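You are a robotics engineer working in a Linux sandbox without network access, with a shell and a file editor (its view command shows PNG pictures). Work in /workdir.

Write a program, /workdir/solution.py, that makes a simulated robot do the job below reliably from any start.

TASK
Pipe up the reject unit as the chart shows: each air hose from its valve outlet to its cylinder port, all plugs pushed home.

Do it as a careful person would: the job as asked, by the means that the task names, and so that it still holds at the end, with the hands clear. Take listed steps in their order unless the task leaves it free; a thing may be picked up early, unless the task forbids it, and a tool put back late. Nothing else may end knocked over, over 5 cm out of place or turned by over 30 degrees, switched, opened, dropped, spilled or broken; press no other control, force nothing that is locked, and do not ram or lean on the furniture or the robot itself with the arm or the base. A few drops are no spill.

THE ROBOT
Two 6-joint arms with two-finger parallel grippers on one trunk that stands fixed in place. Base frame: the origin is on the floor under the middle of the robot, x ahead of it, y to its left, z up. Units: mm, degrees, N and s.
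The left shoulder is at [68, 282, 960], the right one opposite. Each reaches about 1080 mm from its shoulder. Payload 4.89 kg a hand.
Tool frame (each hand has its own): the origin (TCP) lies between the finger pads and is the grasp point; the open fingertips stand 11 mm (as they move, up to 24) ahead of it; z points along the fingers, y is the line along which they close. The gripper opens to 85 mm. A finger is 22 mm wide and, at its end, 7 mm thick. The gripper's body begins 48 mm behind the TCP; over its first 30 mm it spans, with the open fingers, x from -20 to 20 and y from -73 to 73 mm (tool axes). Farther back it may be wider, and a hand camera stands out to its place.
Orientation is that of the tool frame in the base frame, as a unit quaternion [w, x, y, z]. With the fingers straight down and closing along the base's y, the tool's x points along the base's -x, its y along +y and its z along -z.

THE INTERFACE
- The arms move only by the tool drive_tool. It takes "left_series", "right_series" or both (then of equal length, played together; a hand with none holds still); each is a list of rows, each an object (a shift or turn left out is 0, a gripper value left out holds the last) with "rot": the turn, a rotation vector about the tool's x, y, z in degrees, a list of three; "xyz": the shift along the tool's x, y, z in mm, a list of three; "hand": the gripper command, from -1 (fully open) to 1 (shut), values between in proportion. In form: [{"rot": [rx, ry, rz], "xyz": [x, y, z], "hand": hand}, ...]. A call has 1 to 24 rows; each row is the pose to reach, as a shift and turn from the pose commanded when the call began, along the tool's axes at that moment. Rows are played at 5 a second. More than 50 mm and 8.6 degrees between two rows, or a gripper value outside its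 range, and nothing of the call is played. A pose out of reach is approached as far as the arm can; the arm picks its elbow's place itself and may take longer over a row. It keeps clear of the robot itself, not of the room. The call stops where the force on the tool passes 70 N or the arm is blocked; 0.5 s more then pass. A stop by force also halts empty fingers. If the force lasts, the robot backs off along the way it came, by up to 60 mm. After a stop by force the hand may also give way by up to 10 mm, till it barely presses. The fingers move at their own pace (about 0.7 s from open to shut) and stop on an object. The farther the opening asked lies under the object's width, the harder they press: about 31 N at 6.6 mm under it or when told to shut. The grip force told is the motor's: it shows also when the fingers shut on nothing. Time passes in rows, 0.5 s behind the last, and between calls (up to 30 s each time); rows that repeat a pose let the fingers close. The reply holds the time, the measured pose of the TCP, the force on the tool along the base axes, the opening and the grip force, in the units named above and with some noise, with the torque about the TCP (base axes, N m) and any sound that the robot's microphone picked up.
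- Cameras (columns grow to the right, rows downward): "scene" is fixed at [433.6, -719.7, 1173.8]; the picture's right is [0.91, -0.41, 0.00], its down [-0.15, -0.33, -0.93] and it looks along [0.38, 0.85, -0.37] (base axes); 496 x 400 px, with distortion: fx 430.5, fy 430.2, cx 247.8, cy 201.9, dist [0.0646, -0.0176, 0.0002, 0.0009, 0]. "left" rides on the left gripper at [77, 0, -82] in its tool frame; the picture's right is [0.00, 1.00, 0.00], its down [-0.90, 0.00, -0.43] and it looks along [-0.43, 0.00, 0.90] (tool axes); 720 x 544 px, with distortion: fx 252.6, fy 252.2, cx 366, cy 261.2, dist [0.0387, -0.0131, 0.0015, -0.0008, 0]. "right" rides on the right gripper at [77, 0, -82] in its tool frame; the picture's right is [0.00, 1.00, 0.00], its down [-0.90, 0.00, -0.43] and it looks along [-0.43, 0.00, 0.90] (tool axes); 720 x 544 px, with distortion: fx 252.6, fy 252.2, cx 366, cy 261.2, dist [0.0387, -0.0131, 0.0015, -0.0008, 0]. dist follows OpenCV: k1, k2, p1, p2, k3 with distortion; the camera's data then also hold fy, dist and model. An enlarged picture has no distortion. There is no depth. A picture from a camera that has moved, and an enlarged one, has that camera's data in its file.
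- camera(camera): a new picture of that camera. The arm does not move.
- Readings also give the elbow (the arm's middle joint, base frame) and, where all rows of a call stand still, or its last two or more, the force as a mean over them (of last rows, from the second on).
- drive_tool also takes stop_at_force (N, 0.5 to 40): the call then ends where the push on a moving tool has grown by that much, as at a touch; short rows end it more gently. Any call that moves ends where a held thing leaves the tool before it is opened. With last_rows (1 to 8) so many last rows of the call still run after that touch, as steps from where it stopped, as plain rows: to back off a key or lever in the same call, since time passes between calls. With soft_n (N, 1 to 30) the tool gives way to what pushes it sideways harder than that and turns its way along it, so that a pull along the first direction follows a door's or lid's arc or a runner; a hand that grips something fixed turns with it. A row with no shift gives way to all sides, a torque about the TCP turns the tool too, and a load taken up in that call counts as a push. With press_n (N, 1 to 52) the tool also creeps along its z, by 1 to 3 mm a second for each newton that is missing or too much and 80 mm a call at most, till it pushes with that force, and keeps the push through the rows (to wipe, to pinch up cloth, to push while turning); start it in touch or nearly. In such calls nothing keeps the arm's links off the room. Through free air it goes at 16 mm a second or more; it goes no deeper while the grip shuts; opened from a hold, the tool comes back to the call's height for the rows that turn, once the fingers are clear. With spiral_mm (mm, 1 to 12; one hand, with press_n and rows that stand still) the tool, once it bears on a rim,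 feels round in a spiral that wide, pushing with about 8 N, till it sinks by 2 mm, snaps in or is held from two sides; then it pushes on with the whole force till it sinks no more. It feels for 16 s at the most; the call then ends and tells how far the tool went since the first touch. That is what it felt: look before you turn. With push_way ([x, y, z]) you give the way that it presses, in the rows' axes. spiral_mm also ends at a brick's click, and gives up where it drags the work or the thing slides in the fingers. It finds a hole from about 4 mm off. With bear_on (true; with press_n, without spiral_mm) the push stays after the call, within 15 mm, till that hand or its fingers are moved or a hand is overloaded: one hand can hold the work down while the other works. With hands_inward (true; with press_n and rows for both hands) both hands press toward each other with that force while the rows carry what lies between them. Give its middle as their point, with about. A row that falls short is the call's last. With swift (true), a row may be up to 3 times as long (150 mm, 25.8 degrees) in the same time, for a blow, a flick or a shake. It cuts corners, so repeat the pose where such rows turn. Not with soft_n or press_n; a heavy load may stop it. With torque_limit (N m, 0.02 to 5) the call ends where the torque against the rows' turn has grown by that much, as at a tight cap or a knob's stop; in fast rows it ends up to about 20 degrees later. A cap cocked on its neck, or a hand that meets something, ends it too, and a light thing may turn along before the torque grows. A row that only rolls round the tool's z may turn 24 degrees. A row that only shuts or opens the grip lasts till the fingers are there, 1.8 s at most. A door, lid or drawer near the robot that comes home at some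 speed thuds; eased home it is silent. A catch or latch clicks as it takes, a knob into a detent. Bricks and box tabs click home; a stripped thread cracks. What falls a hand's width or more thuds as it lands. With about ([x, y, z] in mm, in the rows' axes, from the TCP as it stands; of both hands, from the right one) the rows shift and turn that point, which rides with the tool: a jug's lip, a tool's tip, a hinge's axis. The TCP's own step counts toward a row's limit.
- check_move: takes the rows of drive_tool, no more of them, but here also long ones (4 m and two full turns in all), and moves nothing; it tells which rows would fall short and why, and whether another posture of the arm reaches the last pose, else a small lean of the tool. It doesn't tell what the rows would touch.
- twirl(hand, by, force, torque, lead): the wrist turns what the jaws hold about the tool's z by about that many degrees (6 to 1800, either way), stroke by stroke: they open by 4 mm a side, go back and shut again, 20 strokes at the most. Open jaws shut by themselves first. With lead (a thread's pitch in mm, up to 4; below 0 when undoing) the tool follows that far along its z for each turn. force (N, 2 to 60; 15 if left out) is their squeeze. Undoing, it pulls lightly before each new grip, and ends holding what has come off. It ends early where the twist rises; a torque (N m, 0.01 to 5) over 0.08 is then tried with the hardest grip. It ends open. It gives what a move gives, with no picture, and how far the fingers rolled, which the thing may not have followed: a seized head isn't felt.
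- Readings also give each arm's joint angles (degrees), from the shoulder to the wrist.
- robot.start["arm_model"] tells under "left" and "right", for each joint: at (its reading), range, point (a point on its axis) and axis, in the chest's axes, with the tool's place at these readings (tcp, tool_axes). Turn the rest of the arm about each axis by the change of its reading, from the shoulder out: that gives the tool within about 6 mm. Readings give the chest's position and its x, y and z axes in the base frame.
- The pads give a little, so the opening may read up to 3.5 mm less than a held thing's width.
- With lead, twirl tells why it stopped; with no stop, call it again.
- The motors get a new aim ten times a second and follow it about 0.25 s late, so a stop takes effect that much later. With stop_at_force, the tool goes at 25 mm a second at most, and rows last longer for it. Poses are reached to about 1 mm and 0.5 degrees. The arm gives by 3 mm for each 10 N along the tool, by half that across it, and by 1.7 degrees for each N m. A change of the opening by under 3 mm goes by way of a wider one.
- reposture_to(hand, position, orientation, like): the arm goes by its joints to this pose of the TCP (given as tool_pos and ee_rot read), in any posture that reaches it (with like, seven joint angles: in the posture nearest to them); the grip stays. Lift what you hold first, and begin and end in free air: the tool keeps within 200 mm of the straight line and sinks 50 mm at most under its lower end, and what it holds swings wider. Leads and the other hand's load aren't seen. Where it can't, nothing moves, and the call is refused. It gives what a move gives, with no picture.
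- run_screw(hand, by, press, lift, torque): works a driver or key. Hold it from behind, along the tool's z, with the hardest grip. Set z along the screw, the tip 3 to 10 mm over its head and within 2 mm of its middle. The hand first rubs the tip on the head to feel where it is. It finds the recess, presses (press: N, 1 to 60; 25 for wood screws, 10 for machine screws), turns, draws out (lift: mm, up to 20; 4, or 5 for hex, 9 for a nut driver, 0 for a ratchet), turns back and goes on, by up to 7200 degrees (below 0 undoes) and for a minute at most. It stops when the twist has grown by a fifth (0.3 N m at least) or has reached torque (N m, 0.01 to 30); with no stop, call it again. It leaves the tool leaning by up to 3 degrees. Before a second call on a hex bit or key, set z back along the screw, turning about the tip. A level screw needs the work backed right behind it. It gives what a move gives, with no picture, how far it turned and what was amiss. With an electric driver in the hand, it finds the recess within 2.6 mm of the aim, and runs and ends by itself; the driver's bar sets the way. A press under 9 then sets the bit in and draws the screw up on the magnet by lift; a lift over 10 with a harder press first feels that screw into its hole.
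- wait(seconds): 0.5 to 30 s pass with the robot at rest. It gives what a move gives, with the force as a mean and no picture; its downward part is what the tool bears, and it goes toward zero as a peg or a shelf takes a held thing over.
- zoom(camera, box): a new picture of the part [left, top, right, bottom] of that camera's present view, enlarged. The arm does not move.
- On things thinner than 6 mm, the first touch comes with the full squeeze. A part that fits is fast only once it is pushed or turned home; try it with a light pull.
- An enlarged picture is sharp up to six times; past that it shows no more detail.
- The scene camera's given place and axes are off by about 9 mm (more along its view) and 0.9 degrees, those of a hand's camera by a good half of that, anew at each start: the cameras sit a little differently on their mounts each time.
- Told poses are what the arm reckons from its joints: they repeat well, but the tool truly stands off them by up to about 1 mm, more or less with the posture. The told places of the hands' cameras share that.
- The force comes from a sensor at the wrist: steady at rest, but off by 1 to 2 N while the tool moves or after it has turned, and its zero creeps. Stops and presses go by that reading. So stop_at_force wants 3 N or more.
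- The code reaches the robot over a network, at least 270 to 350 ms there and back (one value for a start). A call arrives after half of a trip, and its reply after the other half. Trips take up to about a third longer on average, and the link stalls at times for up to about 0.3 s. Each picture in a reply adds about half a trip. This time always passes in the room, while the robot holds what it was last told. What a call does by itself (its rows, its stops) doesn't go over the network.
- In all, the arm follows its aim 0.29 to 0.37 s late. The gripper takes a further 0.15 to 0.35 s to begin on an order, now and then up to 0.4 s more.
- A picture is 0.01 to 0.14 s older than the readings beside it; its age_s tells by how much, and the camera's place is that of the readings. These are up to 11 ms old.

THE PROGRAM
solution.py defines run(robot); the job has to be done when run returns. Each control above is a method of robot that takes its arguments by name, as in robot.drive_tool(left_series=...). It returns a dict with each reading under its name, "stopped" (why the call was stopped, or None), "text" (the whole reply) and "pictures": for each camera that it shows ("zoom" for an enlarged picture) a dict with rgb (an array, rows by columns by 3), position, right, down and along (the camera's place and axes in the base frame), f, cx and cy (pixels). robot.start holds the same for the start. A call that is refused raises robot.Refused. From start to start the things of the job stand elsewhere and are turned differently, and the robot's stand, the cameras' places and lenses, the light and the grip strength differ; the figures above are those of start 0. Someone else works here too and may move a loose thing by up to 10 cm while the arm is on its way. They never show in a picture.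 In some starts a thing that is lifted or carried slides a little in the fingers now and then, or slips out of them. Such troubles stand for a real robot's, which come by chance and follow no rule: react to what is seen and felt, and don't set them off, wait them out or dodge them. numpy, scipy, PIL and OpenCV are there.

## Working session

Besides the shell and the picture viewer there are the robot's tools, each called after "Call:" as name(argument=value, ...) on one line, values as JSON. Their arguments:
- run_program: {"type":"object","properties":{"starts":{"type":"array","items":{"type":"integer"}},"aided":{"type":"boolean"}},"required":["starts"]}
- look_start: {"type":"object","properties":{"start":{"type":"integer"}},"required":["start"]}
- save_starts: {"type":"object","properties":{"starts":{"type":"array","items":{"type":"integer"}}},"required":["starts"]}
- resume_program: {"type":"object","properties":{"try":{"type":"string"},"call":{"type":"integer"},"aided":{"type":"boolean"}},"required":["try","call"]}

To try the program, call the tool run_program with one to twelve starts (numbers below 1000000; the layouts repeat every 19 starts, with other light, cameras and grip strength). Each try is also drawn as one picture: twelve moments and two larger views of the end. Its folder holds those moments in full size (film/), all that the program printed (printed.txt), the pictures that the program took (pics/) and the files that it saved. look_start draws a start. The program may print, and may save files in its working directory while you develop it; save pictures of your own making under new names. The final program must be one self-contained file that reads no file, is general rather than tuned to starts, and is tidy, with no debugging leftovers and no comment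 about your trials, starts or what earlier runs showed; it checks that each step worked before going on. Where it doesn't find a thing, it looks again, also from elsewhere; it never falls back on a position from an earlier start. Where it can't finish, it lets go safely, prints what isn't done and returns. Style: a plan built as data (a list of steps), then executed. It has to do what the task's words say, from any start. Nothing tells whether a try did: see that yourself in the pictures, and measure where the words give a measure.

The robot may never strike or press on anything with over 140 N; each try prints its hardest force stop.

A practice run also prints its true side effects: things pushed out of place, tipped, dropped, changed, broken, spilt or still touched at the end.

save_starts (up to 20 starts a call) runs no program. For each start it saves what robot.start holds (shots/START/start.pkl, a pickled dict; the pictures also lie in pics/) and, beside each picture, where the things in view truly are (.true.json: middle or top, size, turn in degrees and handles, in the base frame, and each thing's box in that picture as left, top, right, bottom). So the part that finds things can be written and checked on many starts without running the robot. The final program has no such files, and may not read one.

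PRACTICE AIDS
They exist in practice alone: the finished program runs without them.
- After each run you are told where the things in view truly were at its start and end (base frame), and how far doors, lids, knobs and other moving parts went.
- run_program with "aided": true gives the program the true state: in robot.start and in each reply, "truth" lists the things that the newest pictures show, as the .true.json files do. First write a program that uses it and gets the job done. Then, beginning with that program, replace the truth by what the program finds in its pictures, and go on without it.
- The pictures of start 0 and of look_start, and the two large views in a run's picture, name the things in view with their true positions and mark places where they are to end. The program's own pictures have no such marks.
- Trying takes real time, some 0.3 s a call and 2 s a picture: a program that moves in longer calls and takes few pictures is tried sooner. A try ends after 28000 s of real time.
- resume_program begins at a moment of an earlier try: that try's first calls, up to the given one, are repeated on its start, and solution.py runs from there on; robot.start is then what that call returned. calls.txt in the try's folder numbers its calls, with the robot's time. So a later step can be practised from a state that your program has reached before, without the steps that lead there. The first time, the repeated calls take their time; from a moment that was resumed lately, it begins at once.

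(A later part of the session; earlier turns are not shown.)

```bash
cd /workdir; ls; ls src w runs; wc -l src/*; cat src/a_head.py src/b_motion.py
```

```text
pics
runs
shots
solution.py
src
start0
w
runs:
002_start0
003_start0
004_start0
005_start0
006_start0
007_start0
007_start10
007_start11
007_start14
007_start17
007_start18
007_start3
007_start4
007_start5
007_start9
008_start0

src:
a_head.py
b_motion.py
c_view.py
d_plug.py
e_grip.py
f_job.py
g_plan.py
z_dev.py

w:
base0.py
build.py
cal.pkl
cam0.py
lib.py
m.png
mont.py
sc1.png
sc2.png
t1.py
t2.py
t3.py
t4.py
t5.py
  101 src/a_head.py
  124 src/b_motion.py
  260 src/c_view.py
  140 src/d_plug.py
   82 src/e_grip.py
  336 src/f_job.py
   21 src/g_plan.py
   42 src/z_dev.py
 1106 total
"""Pipe up the reject unit: every air hose from its valve outlet to its cylinder port.

Lengths are in mm, angles in degrees, places in the robot's base frame.
A hand's pose is [x, y, z, heading, tilt]: the fingers point down, lean by `tilt` towards `heading`
and close across it, with the hand's camera behind them.
A plug's pose is [x, y, z, heading, pitch]: the middle of its barrel and the way its pin points.
"""
import itertools
from dataclasses import dataclass, field

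import cv2
import numpy as np
from scipy.optimize import least_squares, linear_sum_assignment
from scipy.spatial import cKDTree
from scipy.spatial.transform import Rotation

SIDES = {"left": 1, "right": -1}
UP = np.array([0.0, 0.0, 1.0])

# The unit, measured from the middle of the row of its port faces.
PORT_PLACES = np.array([240.0, 160.0, 75.0, 25.0, -25.0, -75.0, -160.0, -240.0])
OUTLETS = (2, 3, 4, 5)
CYLINDERS = ((0, 1), (6, 7))
UNIT_HALF_LENGTH = 335.0
PORT_HEIGHT = 48.0
PORT_RADIUS = 10.5
PORT_LENGTH = 12.0
BORE_RADIUS = 3.9

# A plug, measured from the middle of its barrel.
PLUG_RADIUS = 7.0
BARREL = 14.0
PLUG_END = 23.0
HOSE_RADIUS = 2.3
PLUG_OUTLINE = ((18, 9.5), (-17, 9.5), (-42, 7))  # rings (place, radius) round all that belongs to a plug
HOSE_OUTLINE = ((30, 6.5), (-30, 6.5))

# Hues (middle, half width); brass falls in the same band as the yellow hose.
HUES = {"red": (355, 23), "yellow": (48, 30), "green": (125, 45), "blue": (217, 35)}
BRASS = "yellow"

# The hand.
FULL_GAP = 85.0
FINGERTIP = 24.0
FINGER_HALF_WIDTH = 11.0
CAMERA_ON_HAND = np.array([77.0, 0.0, -82.0])
APPROACH_GAPS = (28.0, 20.0)
GRIP_TILTS = {25.0: 0.0, 35.0: 2.0, 15.0: 2.0, 0.0: 4.0}  # with what each takes off a grip's merit

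# Heights over the bench: of an empty hand under way, of a hand that carries a plug, of a plug whose hose hangs free.
CLEAR_HEIGHT = 150.0
CARRY_HEIGHT = 100.0
HANG = 340.0
STAND_OFF = 12.0
PUSH = 18.0

# Where the cameras look from: (x, y, heading, tilt) while the unit is not yet found,
# then (depth, along, height, heading, tilt) before the unit, and (hand, depth, along, height) for the chart.
SEARCH_LOOKS = ((520, 140, 0, 30), (600, 160, 0, 35), (450, 220, 0, 22), (520, 240, 25, 30))
MEASURING_LOOKS = ((-150, 250, 180, -40, 25), (-140, 130, 210, 40, 15), (-180, 140, 150, 0, 42))
BENCH_LOOKS = ((-150, 140, 290, 0, 0), (-210, 280, 330, 0, 0), (-90, 190, 260, 0, 5))
CHART_LOOKS = (("left", -60, 0, 400), ("right", -60, 0, 400), ("left", -110, 70, 450), ("right", -110, -70, 450))


class Setback(Exception):
    """A step did not work out; the message says what was seen or felt."""


class Blocked(Setback):
    """A step cannot be done while something else lies in the way."""


# ---------------------------------------------------------------- geometry

def wrap(angle):
    return (angle + 180.0) % 360.0 - 180.0


def direction(heading, pitch=0.0):
    h, p = np.radians([heading, pitch])
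    return np.array([np.cos(h) * np.cos(p), np.sin(h) * np.cos(p), np.sin(p)])


def turn(rotation_vector):
    return cv2.Rodrigues(np.radians(np.asarray(rotation_vector, float)))[0]


def hand_axes(pose):
    across, along = direction(pose[3] + 90), direction(pose[3], pose[4] - 90)
    return np.column_stack([np.cross(across, along), across, along])


def shifted(pose, shift):
    return np.r_[pose[:3] + shift, pose[3:]]


def pose_for_camera(place, heading, tilt):
    """The hand's pose that puts its camera at `place`."""
    pose = np.r_[place, heading, tilt]
    return shifted(pose, -hand_axes(pose) @ CAMERA_ON_HAND)


# ---------------------------------------------------------------- the robot

class Rig:
    """The robot's two hands and their cameras."""

    def __init__(self, robot):
        self.robot = robot
        self.reply = robot.start
        self.mounts = {side: np.zeros(6) for side in SIDES}
        self.headings = {side: 0.0 for side in SIDES}
        self.camera_axes = {side: self.axes(side).T @ camera_axes(robot.start["pictures"][side]) for side in SIDES}

    def read(self, side, name):
        return np.array(self.reply[f"{side}_{name}"], float)

    def axes(self, side):
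        return Rotation.from_quat(np.roll(self.read(side, "ee_rot"), -1)).as_matrix()

    def pose(self, side):
        _, across, along = self.axes(side).T
        heading = np.degrees(np.arctan2(-across[0], across[1]))
        heading = self.headings[side] + wrap(heading - self.headings[side])
        tilt = np.degrees(np.arctan2(along @ direction(heading), -along[2]))
        return np.r_[self.read(side, "tool_pos"), heading, tilt]

    def drive(self, series, **options):
        """One call of drive_tool with rows by side; tells why it stopped, if it did."""
        self.reply = self.robot.drive_tool(**{f"{s}_series": rows for s, rows in series.items()}, **options)
        self.headings = {side: self.pose(side)[3] for side in SIDES}
        return self.reply["stopped"]

    def move(self, routes, gaps=None, pace=45.0, **options):
        """Lead hands through their lists of poses at `pace` mm a row; tells why it stopped, if it did."""
        tracks = {}
        for side, route in routes.items():
            poses = np.array([self.pose(side), *route])
            legs = np.diff(poses, axis=0)
            cost = np.maximum(np.linalg.norm(legs[:, :3], axis=1) / pace, np.linalg.norm(legs[:, 3:], axis=1) / 7.2)
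            tracks[side] = poses, np.r_[0, np.cumsum(cost + 1e-6)]
        rows_needed = int(np.ceil(max(clock[-1] for _, clock in tracks.values())))
        speeds = np.r_[0.3, 0.7, np.ones(rows_needed - 2), 0.7, 0.3] if rows_needed > 2 else np.ones(rows_needed)
        shares = np.cumsum(speeds) / speeds.sum()
        for part in np.array_split(shares, int(np.ceil(len(shares) / 24))):
            series = {}
            for side, (poses, clock) in tracks.items():
                origin, axes = self.read(side, "tool_pos"), self.axes(side)
                series[side] = []
                for share in part:
                    aim = np.array([np.interp(share * clock[-1], clock, column) for column in poses.T])
                    row = {"xyz": ((aim[:3] - origin) @ axes).tolist(),
                           "rot": Rotation.from_matrix(axes.T @ hand_axes(aim)).as_rotvec(degrees=True).tolist()}
                    if gaps and side in gaps:
                        row["hand"] = 1 - 2 * gaps[side] / FULL_GAP
                    series[side].append(row)
            stopped = self.drive(series, **options)
            if stopped:
                return stopped
        return None

    def travel(self, routes, gaps=None, pace=45.0):
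        """A move through free air, which has to arrive."""
        stopped = self.move(routes, gaps, pace)
        if stopped:
            raise Setback(f"a move was cut short: {stopped}")
        for side, route in routes.items():
            miss = self.pose(side) - route[-1]
            if np.linalg.norm(miss[:3]) > 4 or np.abs(miss[3:]).max() > 3:
                raise Setback(f"the {side} hand did not get to its place")

    def feel(self, side, shift, force=4.0):
        """Move slowly until the hand touches something; tells whether it did."""
        return bool(self.move({side: [shifted(self.pose(side), shift)]}, pace=2.0, stop_at_force=force))

    def set_gap(self, side, gap):
        """Open or shut the fingers; gives the gap at which they came to rest."""
        self.drive({side: [{"hand": 1 - 2 * gap / FULL_GAP}]})
        return float(self.read(side, "finger_gap"))

    def look(self, side):
        return View(self.robot.camera(camera=side)["pictures"][side], side, self.mounts[side])

    def look_at(self, side, point, radius):
        """An enlarged view of what lies within `radius` of a point."""
        whole, axes = self.robot.start["pictures"][side], self.axes(side)
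        place = self.read(side, "tool_pos") + axes @ CAMERA_ON_HAND
        local = (point - place) @ axes @ self.camera_axes[side]
        size = np.array(np.shape(whole["rgb"])[1::-1])
        half = size / 2 * np.clip(2 * whole["f"] * radius / local[2] / size[1], 1 / 6, 0.9)
        middle = np.clip(whole["f"] * local[:2] / local[2] + (whole["cx"], whole["cy"]), half, size - half)
        return self.enlarge(side, middle - half, middle + half)

    def enlarge(self, side, first, last):
        reply = self.robot.zoom(camera=side, box=[int(edge) for edge in (*first, *last)])
        return View(reply["pictures"]["zoom"], side, self.mounts[side])

    def reaches(self, side, pose):
        """Whether the arm, in the posture it started in, gets to a pose with some travel left in each joint."""
        model = self.robot.start["arm_model"][side]
        limits = np.array(model["range"], float)
        joints = limits[:, 1] > limits[:, 0]
        at, points, axes = (np.array(model[key], float)[joints] for key in ("at", "point", "axis"))
        chest = np.array(self.robot.start["chest axes"], float)
        place, facing = chest @ (pose[:3] - self.robot.start["chest position"]), chest @ hand_axes(pose)
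        change = np.zeros(len(at))
        change[-1] = pose[3] * np.sign(axes[-1, 2])
        for _ in range(25):
            rotation, shift, hinges = np.eye(3), np.zeros(3), []
            for point, axis, angle in zip(points, axes, change):
                hinges.append((rotation @ point + shift, rotation @ axis))
                rotation = rotation @ turn(axis * angle)
                shift = hinges[-1][0] - rotation @ point
            tcp, (pivots, ways) = rotation @ model["tcp"] + shift, np.swapaxes(hinges, 0, 1)
            twist = cv2.Rodrigues(facing @ np.array(model["tool_axes"]) @ rotation.T)[0].ravel()
            error = np.r_[(place - tcp) / 500, twist]
            if np.linalg.norm(error) < 2e-3:
                spare = np.array([10, 10, 18, 10, 10, 4])
                return bool(np.all(np.abs(at + change - limits[joints].mean(axis=1))
                                   < np.ptp(limits[joints], axis=1) / 2 - spare))
            jacobian = np.hstack([np.cross(ways, tcp - pivots) / 500, ways]).T
            step = np.linalg.solve(jacobian.T @ jacobian + 1e-3 * np.eye(len(at)), jacobian.T @ error)
            change += np.degrees(step) * min(1.0, 0.4 / np.abs(step).max())
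        return False
```

```bash
cd /workdir; cat src/e_grip.py src/f_job.py
```

```text
# ---------------------------------------------------------------- grips

@dataclass
class Grip:
    """A hand's pose round a plug or a piece of hose; once the fingers are shut, how the hand holds it."""
    side: str
    pose: np.ndarray
    target: np.ndarray
    gap: float
    merit: float

    @property
    def backwards(self):
        return abs(wrap(self.target[3] - self.pose[3])) > 90

    def pose_for(self, place, heading):
        """The pose of a hand with this heading that holds the thing level at `place`."""
        pitch = -self.target[4] if self.backwards else self.target[4]
        pose = np.r_[place, heading, self.pose[4] - pitch]
        return shifted(pose, -hand_axes(pose) @ ((self.target[:3] - self.pose[:3]) @ hand_axes(self.pose)))

    def target_at(self, pose):
        """Where the held thing is with the hand at `pose`."""
        change = hand_axes(pose) @ hand_axes(self.pose).T
        way = change @ direction(*self.target[3:])
        return np.r_[pose[:3] + change @ (self.target[:3] - self.pose[:3]),
                     np.degrees(np.arctan2(way[1], way[0])), np.degrees(np.arcsin(way[2]))]


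def pose_on_bench(place, bench, heading, tilt):
    """The hand's pose with the fingertips on either side of `place` and just touching the bench."""
    pose = np.r_[place[:2], bench + FINGER_HALF_WIDTH * np.sin(np.radians(tilt)), heading, tilt]
    return shifted(pose, -FINGERTIP * hand_axes(pose)[:, 2])


def hand_shell(gap):
    """Points on the outside of the fingers, their links, the gripper's body and the camera, in tool axes."""
    half = gap / 2
    levels = (-150, -85, -66, -33, -22, -16, -6, 19, FINGERTIP)
    outer_links = ((45, 38, 12, 11, 11, 11, 11, 11, 11),
                   (45, 66, 66, half + 32, half + 32, half + 23, half + 17, half + 14, half + 8))
    inner_links = ((45, 38, 20, 20, 20, 16, 11, 11, 11), (45, 38, 38) + (half + 14,) * 5 + (half + 8,))
    run = np.linspace(-1, 1, 15)
    rim = np.array([(a, b) for a in (-1, 1) for b in run] + [(a, b) for a in run[::3] for b in (-1, 1)])
    shell = [np.column_stack([rim * (np.interp(z, levels, xs), np.interp(z, levels, ys)), np.full(len(rim), z)])
             for z in np.arange(FINGERTIP, -150, -5.0) for xs, ys in (outer_links, inner_links)]
    camera = CAMERA_ON_HAND + (5, 0, -10) + np.array(list(itertools.product((-1, -0.5, 0, 0.5, 1), repeat=3))) * 26
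    return np.vstack([*shell, camera])


SHELLS = {gap: hand_shell(gap) for gap in APPROACH_GAPS}


def room_from_unit(unit, taken_ports, pose, gap):
    """How far a hand that comes straight down to this pose stays from the unit and the plugs in it."""
    boxes = [((PORT_LENGTH, -300, -50), (90, 300, 88)), ((PORT_LENGTH + 4, -255, -50), (90, 255, 115)),
             ((4, -UNIT_HALF_LENGTH, -50), (90, UNIT_HALF_LENGTH, 12)), ((110, -330, -50), (400, 330, 280))]
    for port, along in enumerate(PORT_PLACES):
        front = -45 if port in taken_ports else 0
        boxes.append(((front, along - PORT_RADIUS, -50), (20, along + PORT_RADIUS, PORT_HEIGHT + PORT_RADIUS)))
    points = unit.local(pose[:3] + SHELLS[gap] @ hand_axes(pose).T)
    return min(np.linalg.norm(points - np.clip(points, low, high), axis=1).min() for low, high in boxes)


def room_from_clutter(clutter, target, gap):
    """How far the fingertips and the space between them stay from these points; below zero, how many are in."""
    offsets = np.abs((clutter - target[:3]) @ plug_axes(target))[:, :2]
    distances = np.linalg.norm(np.maximum(offsets - (FINGER_HALF_WIDTH + 1, gap / 2 + 7), 0), axis=1)
    return min(distances.min(initial=10.0), 10.0) - np.sum(distances == 0) / 5


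def pose_above(unit, target, heading):
    """The hand's pose from which its camera looks straight down on a thing on the bench."""
    return pose_for_camera(np.r_[target[:2], unit.bench + 235], heading, 10.0)


def hand_headings(heading):
    """The ways for the wrist to get to a heading, the shorter first."""
    heading = wrap(heading)
    return [heading, heading - np.copysign(360, heading)] if abs(heading) > 130 else [heading]


# ---------------------------------------------------------------- the job

class Job:
    """What is known of the bench, and the actions that the plan's steps call."""

    def __init__(self, robot):
        self.rig = Rig(robot)
        self.unit = None
        self.chart = {}
        self.seated = {}
        self.misses = {colour: 0 for colour in HUES}
        self.bench_felt = {side: [] for side in SIDES}

    # ---- getting about

    def bench(self, side):
        """The bench's height as this hand reckons it."""
        return float(np.median([self.unit.bench, *self.bench_felt[side], *self.bench_felt[side]]))

    def parked(self, side):
        return np.r_[self.unit.point(-230, 480 * SIDES[side], 320), self.unit.heading, 0.0]

    def route_over(self, side, pose):
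        """A way to a pose that keeps over the unit and the hoses."""
        here, clear = self.rig.pose(side), self.unit.bench + CLEAR_HEIGHT
        return [shifted(end, UP * (clear - end[2])) for end in (here, pose) if end[2] < clear] + [pose]

    def go(self, side, pose, gap):
        """Take one empty hand to a pose and the other out of its way."""
        other = next(name for name in SIDES if name != side)
        self.rig.travel({side: self.route_over(side, pose), other: self.route_over(other, self.parked(other))},
                        {side: gap})

    def place_cameras(self, depth, along, height, heading, tilt):
        """Put the left camera at this place before the unit and the right one at its mirror image."""
        self.rig.travel({side: self.route_over(side, pose_for_camera(self.unit.point(depth, along * sign, height),
                                                                     self.unit.heading + heading * sign, tilt))
                         for side, sign in SIDES.items()}, dict.fromkeys(SIDES, FULL_GAP))

    def clear_hands(self, attempt):
        self.rig.travel({side: self.route_over(side, shifted(self.parked(side), 20 * attempt * UP)) for side in SIDES})

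    # ---- looking

    def locate_unit(self, attempt):
        """Find the row of ports from afar, then measure it and the cameras' mounts from close by."""
        rig = self.rig
        ahead, aside, heading, tilt = SEARCH_LOOKS[attempt % len(SEARCH_LOOKS)]
        height = rig.robot.start["chest position"][2] + 130
        rig.travel({side: [pose_for_camera([ahead, aside * sign, height], heading * sign, tilt)]
                    for side, sign in SIDES.items()}, dict.fromkeys(SIDES, FULL_GAP))
        views = [rig.enlarge(side, (110, 0), (610, 378)) for side in SIDES]
        self.unit = find_unit(views)
        if self.unit is None:
            raise Setback("the row of ports is not in sight")
        for look in MEASURING_LOOKS:
            self.place_cameras(*look)
            views += [rig.look(side) for side in SIDES]
        unit, mounts, bores = calibrate(views, self.unit)
        note("unit", unit.origin, unit.heading, mounts, bores)  #DEV
        if min(bores.values()) < 10:
            raise Setback("too few of the ports' bores were seen")
        self.unit, rig.mounts = unit, mounts

    def study_chart(self, attempt):
        """Read the labels on the unit, then the chart behind it."""
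        rig, unit = self.rig, self.unit
        self.place_cameras(-220, 135, 170 + 25 * attempt, 0, 50)
        labels = read_labels({side: rig.look_at(side, unit.point(15, 135 * sign, 60), 115)
                              for side, sign in SIDES.items()}, unit)
        side, depth, along, height = CHART_LOOKS[attempt % len(CHART_LOOKS)]
        self.go(side, pose_for_camera(unit.point(depth, along, height), unit.heading, 42), FULL_GAP)
        whole = rig.look(side)
        ends = np.vstack([ends for _, ends in chart_bars(whole, unit)])
        margin = np.ptp(ends, axis=0) * (0.95, 0.4)
        first, last = (np.clip(corner, 0, whole.size) for corner in (ends.min(0) - margin, ends.max(0) + margin))
        self.chart = read_chart(rig.enlarge(side, first, last), unit, labels)
        note("chart", self.chart)  #DEV

    def survey(self, colour, wanted):
        """A map of the bench and a hose's loose plugs on it, looking from elsewhere while some are missing."""
        best = None
        for look in BENCH_LOOKS:
            self.place_cameras(*look)
            bench = BenchMap([self.rig.look(side) for side in SIDES], self.unit, self.seated)
            plugs = bench.plugs(colour)[:wanted]
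            note("survey", colour, [np.r_[self.unit.local(p[:3])[:2], p[3]].round(0) for p in plugs], truth(colour, self.unit))  #DEV
            if best is None or len(plugs) > len(best[1]):
                best = bench, plugs
            if plugs:
                break
        return best

    # ---- picking up

    def grips(self, bench, target, outline, sides=tuple(SIDES)):
        """The grips on a plug or a piece of hose that touch nothing else, the best first."""
        clutter, found = bench.clutter(target, outline), []
        rooms = {gap: room_from_clutter(clutter, target, gap) for gap in APPROACH_GAPS}
        for side, swing, (tilt, cost) in itertools.product(sides, (0, 180), GRIP_TILTS.items()):
            for heading in hand_headings(target[3] + swing):
                pose = pose_on_bench(target[:3] - direction(heading), self.bench(side), heading, tilt)
                options = [(rooms[gap] + min(room, 12) / 2 + 0.6 * gap, gap) for gap in APPROACH_GAPS
                           if rooms[gap] > -1 and (room := room_from_unit(self.unit, self.seated, pose, gap)) > 2]
                on_the_way = (pose, shifted(pose, 130 * UP), pose_above(self.unit, target, heading))
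                if options and all(self.rig.reaches(side, place) for place in on_the_way):
                    merit, gap = max(options)
                    own_half = SIDES[side] * (target[1] - 100 * direction(heading)[1])
                    found.append(Grip(side, pose, target, gap, merit - cost + np.clip(own_half, -100, 100) / 30))
                    break
        return sorted(found, key=lambda grip: -grip.merit)

    def free_ports(self, colour):
        return [port for port in self.chart[colour] if port not in self.seated]

    def before_port(self, grip, port, distance=STAND_OFF):
        """The hand's pose with the held plug's pin this far in front of a port."""
        return grip.pose_for(self.unit.ports[port] - (PLUG_END + distance) * self.unit.inward, self.unit.heading)

    def ports_for(self, grip, colour):
        """The hose's free ports into which a plug in this grip can be pushed."""
        if grip.backwards or grip.pose[4] < 10:
            return []
        return [port for port in self.free_ports(colour)
                if self.rig.reaches(grip.side, self.before_port(grip, port, -25))
                and SIDES[grip.side] * PORT_PLACES[port] > -100]

    def best_grip(self, grips, colour):
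        """The best of these grips, by far preferring one that can go straight on to a port."""
        return max(grips, default=None,
                   key=lambda grip: grip.merit + 30 * bool(self.ports_for(grip, colour)) - 10 * grip.backwards)

    def look_down(self, grip):
        """Bring the grip's hand over its target, and map what lies there."""
        self.go(grip.side, pose_above(self.unit, grip.target, grip.pose[3]), grip.gap)
        return BenchMap([self.rig.look_at(grip.side, grip.target[:3], 75)], self.unit, self.seated)

    def pick_plug(self, rough, colour):
        """Look at a plug from close by and take it; gives the grip on it."""
        rig, side = self.rig, rough.side
        close = self.look_down(rough)
        plugs = [plug for plug in close.plugs(colour) if np.linalg.norm(plug[:2] - rough.target[:2]) < 22]
        if not plugs:
            raise Setback("the plug is no longer where it was seen")
        grip = self.best_grip(self.grips(close, plugs[0], PLUG_OUTLINE, [side]), colour)
        if grip is None:
            raise Blocked("there is no room for the fingers round the plug")
        rig.travel({side: self.route_over(side, shifted(grip.pose, 45 * UP))}, {side: grip.gap})
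        near = rig.look_at(side, grip.target[:3], 45)
        plug, _, _ = fit_plug([*close.views, near], colour, grip.target, np.array([5, 5, 5, 10, 5]), close.fixtures)
        _, fill, _ = fit_plug([near], colour, plug, np.full(5, 1e-3), close.fixtures)
        note("pick", side, "tilt", grip.pose[4], "gap", grip.gap, "merit", round(grip.merit, 1), "fill", round(fill, 2), "top", versus(colour, grip.target), "both", versus(colour, plug))  #DEV
        if fill < 0.7 or np.linalg.norm(plug[:2] - grip.target[:2]) > 4:
            raise Setback("the plug moved while the hand came down")
        raised = plug[2] - self.unit.bench - PLUG_RADIUS
        self.close_on(grip, raised if raised > 3.5 else 0.0, (2 * PLUG_RADIUS - 2, 2 * PLUG_RADIUS + 1.5))
        return grip

    def close_on(self, grip, raised, widths):
        """Lower the fingers round a thing that lies `raised` over the bench and shut them on it."""
        rig, side = self.rig, grip.side
        floor = grip.pose[2] + raised
        rig.travel({side: [shifted(grip.pose, (raised + 16) * UP)]}, pace=15)
        touched = rig.feel(side, -(16 if raised else 20) * UP)
        early = rig.pose(side)[2] - floor
        note("touch", touched, round(early, 1), "raised", round(raised, 1))  #DEV
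        if early > 3.2:
            raise Blocked("the fingers came down on something")
        if touched and not raised:
            self.bench_felt[side].append(self.bench(side) + early)
        if touched:
            rig.move({side: [shifted(grip.pose, (raised + early + 0.8) * UP)]})
        gap = rig.set_gap(side, 0)
        note("gap", gap, rig.read(side, "grip_force"))  #DEV
        if not widths[0] < gap < widths[1]:
            rig.set_gap(side, grip.gap)
            raise Blocked(f"the fingers shut to {gap:.1f} mm")
        grip.pose = rig.pose(side)
        across = direction(grip.pose[3] + 90)
        place = grip.target[:3] - across * ((grip.target[:3] - grip.pose[:3]) @ across)
        grip.target = np.r_[place[:2], self.bench(side) + raised + PLUG_RADIUS,
                            grip.pose[3] + 180 * grip.backwards, 0.0]
        self.held = grip

    def release(self):
        """Open the fingers and draw them up and away."""
        side, self.held = self.held.side, None
        self.rig.set_gap(side, 26)
        pose = self.rig.pose(side)
        self.rig.travel({side: [shifted(pose, -45 * hand_axes(pose)[:, 2])]}, pace=20)

    # ---- carrying

    def clear_places(self, bench, colour, places):
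        """For places (depth, along), how far each is from the other hoses and the seated plugs."""
        others = bench.spots([name for name in HUES if name != colour])
        taken = [self.unit.point(depth, PORT_PLACES[port], PLUG_RADIUS) for port in self.seated for depth in (-30, -60)]
        obstacles = np.vstack([others, *taken, self.unit.point(1000, 0, 0)])
        return cKDTree(obstacles).query([self.unit.point(*place, PLUG_RADIUS) for place in places])[0]

    def choose_landing(self, bench, grip, colour):
        """The port for a hose's first plug, and the place along the unit where its other plug is to lie."""
        options = []
        for port in self.ports_for(grip, colour):
            here, there = PORT_PLACES[port], PORT_PLACES[next(p for p in self.chart[colour] if p != port)]
            for spread in range(110, 211, 10):
                along = here + np.sign(there - here) * spread
                if self.rig.reaches(grip.side, grip.pose_for(self.unit.point(-100, along, HANG), self.unit.heading)):
                    rooms = self.clear_places(bench, colour, [(depth, along) for depth in range(-130, -49, 20)])
                    options.append((np.minimum(rooms, 55).mean() - abs(spread - 165) / 8, port, along))
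        note("landing", max(options, default=None))  #DEV
        return max(options)[1:] if options else None

    def carry_hose(self, grip, port, along):
        """Lift the whole hose by one plug, lay the other plug down at `along` and go on to the port."""
        unit, side = self.unit, grip.side
        depth, start, _ = unit.local(grip.target[:3])

        def at(*place):
            return grip.pose_for(unit.point(*place), unit.heading)

        lifted = grip.pose_for(unit.point(np.clip(depth, -160, -100), start, HANG), grip.pose[3] / 2)
        way_up = [shifted(grip.pose, 130 * UP)] + [lifted] * self.rig.reaches(side, lifted)
        self.rig.travel({side: [*way_up, at(-100, along, HANG)]}, pace=25)
        snap("hanging")  #DEV
        self.rig.travel({side: [at(-100, along, 235), at(-75, PORT_PLACES[port], 160),
                                at(-45, PORT_PLACES[port], 70), self.before_port(grip, port)]}, pace=18)

    def carry_plug(self, grip, pose):
        """Take the held thing to a pose, just over the hoses and well before the unit."""
        ends = []
        for end in (self.rig.pose(grip.side), pose):
            depth, _, height = self.unit.local(end[:3])
            over = shifted(end, max(CARRY_HEIGHT - height, 0) * UP)
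            ends.append([over, shifted(over, min(-85 - depth, 0) * self.unit.inward)])
        self.rig.travel({grip.side: [*ends[0], *ends[1][::-1], pose]}, pace=20)

    def set_down(self, pose):
        """Carry the held thing over a pose, lower it till it rests on the bench and let go."""
        self.carry_plug(self.held, shifted(pose, 14 * UP))
        self.rig.feel(self.held.side, -20 * UP)
        self.release()

    def lay_ready(self, bench, colour):
        """Lay the held plug on a clear place near a free port of its hose, pointing at the unit."""
        grip, unit = self.held, self.unit
        goals = PORT_PLACES[self.free_ports(colour)]
        anchors = [PORT_PLACES[port] for port in self.chart[colour] if port in self.seated]
        places = [(depth, along) for depth in (-90, -120, -150) for along in range(-300, 301, 15)
                  if all(np.hypot(depth, along - anchor) < 270 for anchor in anchors)]
        here = unit.local(self.rig.pose(grip.side)[:3])[1]
        merits = [min(room, 50) - np.abs(goals - along).min() / 6 - abs(along - here) / 20
                  for room, (_, along) in zip(self.clear_places(bench, colour, places), places)]
        heading = unit.heading + (np.copysign(110, grip.pose[3]) if grip.backwards else 0)
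        for index in np.argsort(merits)[::-1]:
            pose = grip.pose_for(unit.point(*places[index], PLUG_RADIUS), heading)
            if self.rig.reaches(grip.side, pose) and room_from_unit(unit, self.seated, pose, max(APPROACH_GAPS)) > 8:
                note("lay", places[index], heading)  #DEV
                return self.set_down(pose)
        raise Setback("there is no clear place for the plug")

    # ---- plugging in

    def measure_hold(self, grip, colour):
        """See how the plug sits in the fingers now."""
        pose = self.rig.pose(grip.side)
        guess = grip.target_at(pose)
        view = self.rig.look_at(grip.side, guess[:3], 38)
        fixtures = BenchMap([], self.unit, self.seated).fixtures
        plug, fill, _ = fit_plug([view], colour, guess, np.array([5, 1, 5, 2, 10]), fixtures)
        note("hold fill", round(fill, 2), "reckoned", versus(colour, guess), "seen", versus(colour, plug))  #DEV
        return plug

    def holds_fast(self, side):
        """Whether the held plug stays where it is under a light pull."""
        rig, inward = self.rig, self.unit.inward
        before, force = rig.pose(side), rig.read(side, "force")
        back = {"xyz": (-2.5 * inward @ rig.axes(side)).tolist()}
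        rig.drive({side: [back] * 3})
        gave, pull = (before[:3] - rig.pose(side)[:3]) @ inward, (rig.read(side, "force") - force) @ inward
        rig.drive({side: [{"xyz": [-shift for shift in back["xyz"]]}]})
        note("pull", round(gave, 1), round(pull, 1))  #DEV
        return gave < 1.4 and pull > 3

    def push_home(self, grip, port, colour):
        """Feel the held plug into a port, push it until it snaps in, and try it with a light pull."""
        rig, side, inward = self.rig, grip.side, self.unit.inward
        for spiral in (5, 8):
            self.measure_hold(grip, colour)
            rig.travel({side: [self.before_port(grip, port)]}, pace=10)
            rig.feel(side, (STAND_OFF + 14) * inward)
            snapped = "snap" in str(rig.reply.get("heard"))
            note("felt", self.unit.local(grip.target_at(rig.pose(side))[:3]) - (-BARREL, PORT_PLACES[port], 48), rig.reply.get("heard"))  #DEV
            search = {} if snapped else {"spiral_mm": spiral}
            rig.drive({side: [{"xyz": [0, 0, 0]}] * 3}, press_n=PUSH, push_way=(inward @ rig.axes(side)).tolist(), **search)
            snapped |= "snap" in str(rig.reply.get("heard"))
            note("pushed", self.unit.local(grip.target_at(rig.pose(side))[:3]) - (-BARREL, PORT_PLACES[port], 48), rig.reply.get("heard"), rig.reply["stopped"], rig.read(side, "force"))  #DEV
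            if self.holds_fast(side):
                self.seated[port] = colour
                return self.release()
            rig.travel({side: [shifted(rig.pose(side), -(STAND_OFF + 2) * inward)]}, pace=5)
        raise Setback("the plug did not snap into its port")

    def connect(self, attempt, colour, count):
        """See to it that `count` of a hose's plugs are home."""
        for _ in range(4):
            free = self.free_ports(colour)
            if len(free) <= 2 - count:
                return
            bench, plugs = self.survey(colour, len(free))
            rough = self.best_grip([grip for plug in plugs for grip in self.grips(bench, plug, PLUG_OUTLINE)], colour)
            if rough is None:
                raise Blocked("no plug of it lies free")
            grip = self.pick_plug(rough, colour)
            self.measure_hold(grip, colour)
            ports = self.ports_for(grip, colour)
            if len(free) == 2 and (landing := self.choose_landing(bench, grip, colour)):
                self.carry_hose(grip, *landing)
                self.push_home(grip, landing[0], colour)
            elif len(free) == 1 and ports:
                self.carry_plug(grip, self.before_port(grip, ports[0]))
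                self.push_home(grip, ports[0], colour)
            else:
                self.lay_ready(bench, colour)
        raise Setback("the plug could not be brought to its port")

    def recover(self):
        """After a setback: lay down what is still held, and get the fingers off the bench."""
        if self.held and self.rig.read(self.held.side, "finger_gap") > 2:
            pose = self.rig.pose(self.held.side)
            depth, along, _ = self.unit.local(pose[:3])
            self.set_down(self.held.pose_for(self.unit.point(min(depth, -100), along, PLUG_RADIUS), pose[3]))
        elif self.held:
            self.release()
```

```bash
cd /workdir; cat src/d_plug.py src/g_plan.py src/z_dev.py; cat w/build.py w/lib.py w/mont.py
```

```text
# ---------------------------------------------------------------- plugs and hoses

def plug_axes(plug):
    along, across = direction(plug[3], plug[4]), direction(plug[3] + 90)
    return np.column_stack([along, across, np.cross(along, across)])


def seated_plug(unit, port):
    return np.r_[unit.ports[port] - BARREL * unit.inward, unit.heading, 0.0]


def inside_outline(view, plug, rings, pixels):
    """How deep pixels lie within the outline of the solid through `rings` (place on the plug's axis, radius)."""
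    angles = np.linspace(0, 2 * np.pi, 16, endpoint=False)
    own = np.vstack([np.column_stack([np.full(16, place), radius * np.cos(angles), radius * np.sin(angles)])
                     for place, radius in rings])
    corners = view.project(plug[:3] + own @ plug_axes(plug).T)
    corners = corners[cv2.convexHull(corners.astype(np.float32), returnPoints=False).ravel()]
    edges = np.roll(corners, -1, axis=0) - corners
    normals = edges[:, ::-1] * (-1, 1) / (np.linalg.norm(edges, axis=1, keepdims=True) + 1e-9)
    depth = (pixels @ normals.T - np.sum(corners * normals, axis=1)).min(axis=1)
    return depth if len(corners) > 2 else depth - 1e3


def fit_plug(views, colour, guess, slack, fixtures=()):
    """Fit a plug's outline to the views. Gives its pose, how well its barrel is filled and the misfit.

    `slack` tells how far the pose may differ from the guess: along, across, up, in heading and in pitch.
    `fixtures` are known solids (pose, rings) whose pixels tell nothing.
    """
    barrel = ((BARREL, PLUG_RADIUS), (-BARREL, PLUG_RADIUS))
    tail = ((-BARREL, 4.0), (-PLUG_END, 2.8), (-PLUG_END - 10, HOSE_RADIUS))
    patches = []
    for view in views:
        if not view.covers(guess[:3], margin=12):
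            continue
        scale = view.focal[0] / ((guess[:3] - view.place) @ view.axes[:, 2])
        span = np.arange(-45 * scale, 45 * scale, max(1.0, 0.6 * scale))
        pixels = np.round(np.stack(np.meshgrid(span, span), -1).reshape(-1, 2) + view.project(guess[:3]))
        pixels = pixels[np.all((pixels >= 0) & (pixels < view.size), axis=1)]
        pixels = pixels[inside_outline(view, guess, ((38, 16), (-38, 16)), pixels) > 0]
        for solid in fixtures:
            pixels = pixels[inside_outline(view, *solid, pixels) < -scale]
        column, row = pixels.astype(int).T
        patches.append((view, pixels, scale, np.maximum(view.tints[colour], view.tints[BRASS])[row, column]))

    def pose(change):
        change = change * slack
        return np.r_[guess[:3] + plug_axes(guess) @ change[:3], guess[3:] + change[3:]]

    def errors(change, softness):
        plug, misses = pose(change), [change]
        for view, pixels, scale, seen in patches:
            depth = np.maximum(inside_outline(view, plug, barrel, pixels), inside_outline(view, plug, tail, pixels))
            misses.append(0.5 + 0.5 * np.tanh(depth / (softness * scale)) - seen)
        return np.concatenate(misses)

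    found = np.zeros(5)
    for softness in (2.0, 0.6):
        result = least_squares(errors, found, args=(softness,), ftol=1e-4, max_nfev=25)
        found = result.x
    inner = [seen[inside_outline(view, pose(found), barrel, pixels) > 0.5 * scale]
             for view, pixels, scale, seen in patches]
    fills = [seen.mean() for seen in inner if len(seen) > 40]
    return pose(found), float(np.mean(fills)) if fills else 0.0, result.cost


class BenchMap:
    """What some views show of the bench in front of the unit, as seen from straight above."""

    def __init__(self, views, unit, taken_ports):
        self.views, self.unit = views, unit
        self.grid = plane_grid(unit.point(0, 0, PLUG_RADIUS), unit.leftward, unit.inward,
                               np.arange(-560.0, 561.0), np.arange(-330.0, 90.0))
        self.fixtures = [(seated_plug(unit, port), ((BARREL, PORT_RADIUS), (BARREL + PORT_LENGTH, PORT_RADIUS)))
                         for port in range(len(PORT_PLACES))]
        self.fixtures += [(seated_plug(unit, port), ((BARREL, PLUG_RADIUS), (-BARREL, PLUG_RADIUS), (-PLUG_END, 3)))
                          for port in taken_ports]
        depth, along, _ = np.moveaxis(unit.local(self.grid), -1, 0)
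        open_bench = (depth < 6) | (np.abs(along) > UNIT_HALF_LENGTH)
        self.masks = [{colour: (view.sample(tint, self.grid) > 0.4) & open_bench for colour, tint in view.tints.items()}
                      for view in views]

    def spots(self, colours):
        """Points of the bench that are covered with any of these colours."""
        return self.grid[np.any([masks[colour] for masks in self.masks for colour in colours], axis=0)]

    def clutter(self, pose, rings):
        """Coloured points near a plug or a piece of hose that are no part of it."""
        found = []
        for view, masks in zip(self.views, self.masks):
            points = self.grid[np.any(list(masks.values()), axis=0)]
            points = points[np.linalg.norm(points - pose[:3], axis=1) < 60]
            found.append(points[inside_outline(view, pose, rings, view.project(points)) < 0])
        return np.vstack(found)

    def plugs(self, colour):
        """The loose plugs of this colour, the clearest first."""
        found, tried = [], []
        disc = cv2.getStructuringElement(cv2.MORPH_ELLIPSE, (9, 9))
        for masks in self.masks:
            for blob in blobs(cv2.morphologyEx(masks[colour].astype(np.uint8), cv2.MORPH_OPEN, disc), 110):
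                points = self.grid[blob[:, 1], blob[:, 0]]
                middle, axis = points.mean(axis=0), long_axis(points[:, :2])
                if any(np.linalg.norm(middle - place) < 10 for place in tried):
                    continue
                plug, fill = self.fit(colour, np.r_[middle, np.degrees(np.arctan2(axis[1], axis[0])), 0.0])
                if fill > 0.7 and self.share(plug, colour) > 0.5:
                    if all(np.linalg.norm(plug[:3] - place) > 12 for place in tried):
                        found.append((fill, plug))
                    tried.append(plug[:3])
        return [plug for _, plug in sorted(found, key=lambda item: -item[0])]

    def fit(self, colour, guess):
        """The best fit of a plug that lies at about this place, whichever way it points."""
        slack = np.array([10, 10, 0.1, 30, 0.1])
        fits = [fit_plug(self.views, colour, guess + [0, 0, 0, swing, 0], slack, self.fixtures)
                for swing in (0, 180, 90, -90)]
        plug, fill, _ = min(fits, key=lambda fit: fit[2])
        plug[3] = wrap(plug[3])
        return plug, fill

    def share(self, plug, colour):
        """How much of a plug's sleeve shows this colour."""
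        sleeve = plug[:3] + np.linspace(-8, 3, 12)[:, None] * direction(plug[3])
        return max(view.sample(view.tints[colour], sleeve + 3 * UP).mean() for view in self.views)

    def stretches(self, colour):
        """Short straight pieces of this colour's hose, posed like plugs."""
        points = self.spots([colour])
        tree, found = cKDTree(points), []
        for point in points[np.unique(np.round(points[:, :2] / 10), axis=0, return_index=True)[1]]:
            near = points[tree.query_ball_point(point, 12)]
            if len(near) > 50:
                middle, axis = near.mean(axis=0), long_axis(near[:, :2])
                if np.std((near - middle)[:, :2] @ (-axis[1], axis[0])) < 2.2:
                    found.append(np.r_[middle, np.degrees(np.arctan2(axis[1], axis[0])), 0.0])
        return found


def run(robot):
    job = Job(robot)
    job.held = None
    job.locate_unit(0)
    job.study_chart(0)
    todo = [(c, n) for c in ("red", "green", "yellow", "blue") for n in (1, 2)]
    for k in range(16):
        if not todo:
            break
        c, n = todo.pop(0)
        try:
            job.connect(0, c, n)
        except Setback as e:
            note("SETBACK", c, n, e)
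            job.recover()
            todo.insert(len(todo) if isinstance(e, Blocked) else 0, (c, n))
    job.place_cameras(*BENCH_LOOKS[0])
    [job.rig.look(s) for s in SIDES]
    job.clear_hands(0)
    note("END", job.seated, [truth(c, job.unit) for c in HUES])

import glob, time, traceback
np.set_printoptions(precision=1, suppress=True, linewidth=250)
_S = {"t": 0.0, "n": 0, "truth": {}, "robot": None}
def note(*a):
    pics = sorted(glob.glob("pics/*.png"))
    with open("log.txt", "a") as f:
        print("[%d t%.0f p%s]" % (_S["n"], _S["t"], pics[-1][5:8] if pics else ""), *[str(x).replace("array", "").replace("np.float64", "") for x in a], file=f)
def _plugs(colour):
    return [t for t in _S["truth"].get(colour, [])]
def truth(colour, unit):
    return "T" + " ".join("(%.0f %.0f %.0f h%.0f t%d)" % (*unit.local(np.array(t["centre"])), wrap(t["yaw"] + 90), t["tilt"]) for t in _plugs(colour))
def versus(colour, plug):
    T = _plugs(colour)
    if not T: return "(%.1f %.1f %.1f h%.1f p%.1f)" % tuple(plug)
    t = min(T, key=lambda t: np.linalg.norm(t["centre"] - plug[:3]))
    return "(%.1f %.1f %.1f h%.0f p%.0f/%d)" % (*((plug[:3] - t["centre"]) @ plug_axes(plug)), wrap(plug[3] - t["yaw"] - 90), plug[4], t["tilt"] - 90)
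def snap(tag):
    if SNAP: _S["robot"].camera(camera="scene")
SNAP = False
class _Proxy:
    def __init__(s, r): s._r = r; s.start = r.start; s.Refused = r.Refused
    def __getattr__(s, name):
        def call(**kw):
            _S["n"] += 1
            r = getattr(s._r, name)(**kw)
            _S["t"] = r.get("time_s", _S["t"])
            if r.get("pictures") and r.get("truth"):
                for c in HUES:
                    T = [t for t in r["truth"] if t["name"] == c + " hose plug"]
                    if T: _S["truth"][c] = T
            if name == "drive_tool":
                F = max(np.linalg.norm(r[k + "_force"]) for k in SIDES)
                if F > 12 or (r.get("heard") and "snap" not in str(r["heard"])) or (r["stopped"] and not ({"stop_at_force", "press_n"} & set(kw))):
                    note("!!", "F%.0f" % F, r.get("heard"), r["stopped"])
            return r
        return call
_run = run
def run(robot):
    _S["robot"] = _Proxy(robot); t = time.time()
    _run(_S["robot"])
    note("real", round(time.time() - t), "cpu", round(time.process_time()))
import sys,re
s=''.join(open(f'/workdir/src/{n}.py').read() for n in ['a_head','c_view','d_plug','b_motion','e_grip','f_job','g_plan'])
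if sys.argv[1:2]==['final']:
    s=''.join(l for l in s.splitlines(True) if '#DEV' not in l)
else:
    s+=open('/workdir/src/z_dev.py').read()
    for extra in sys.argv[1:]: s+=open(extra).read()
open('/workdir/solution.py','w').write(s)
compile(s,'solution.py','exec')
import pickle,glob,time,json,os,sys
exec(''.join(open(f'/workdir/src/{n}.py').read() for n in ['a_head','c_view','d_plug','b_motion','e_grip','f_job'] if os.path.exists(f'/workdir/src/{n}.py')))
np.set_printoptions(precision=2,suppress=True,linewidth=200)
def note(*a): print(*a)
def loadpic(path):
    path=path.replace('.png','');p=json.load(open(path+'.json'));p['rgb']=cv2.imread(path+'.png')[...,::-1].copy();return p
class Fake:
    start=pickle.load(open('/workdir/shots/0/start.pkl','rb'))
import sys,cv2,numpy as np,os
# usage: mont.py out cols scale rot files...
out,cols,sc,rot=sys.argv[1],int(sys.argv[2]),float(sys.argv[3]),int(sys.argv[4])
ims=[]
for f in sys.argv[5:]:
    im=cv2.imread(f)
    if rot: im=im[::-1,::-1].copy()
    im=cv2.resize(im,None,fx=sc,fy=sc,interpolation=cv2.INTER_AREA if sc<1 else cv2.INTER_CUBIC)
    cv2.putText(im,'/'.join(f.split('/')[-3::2])[:-4],(3,14),0,0.45,(0,255,255),1); ims.append(im)
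H=max(i.shape[0] for i in ims);W=max(i.shape[1] for i in ims)
rows=(len(ims)+cols-1)//cols
M=np.zeros((rows*H,cols*W,3),np.uint8)
for k,i in enumerate(ims): M[k//cols*H:k//cols*H+i.shape[0],k%cols*W:k%cols*W+i.shape[1]]=i
cv2.imwrite(out,M)
```

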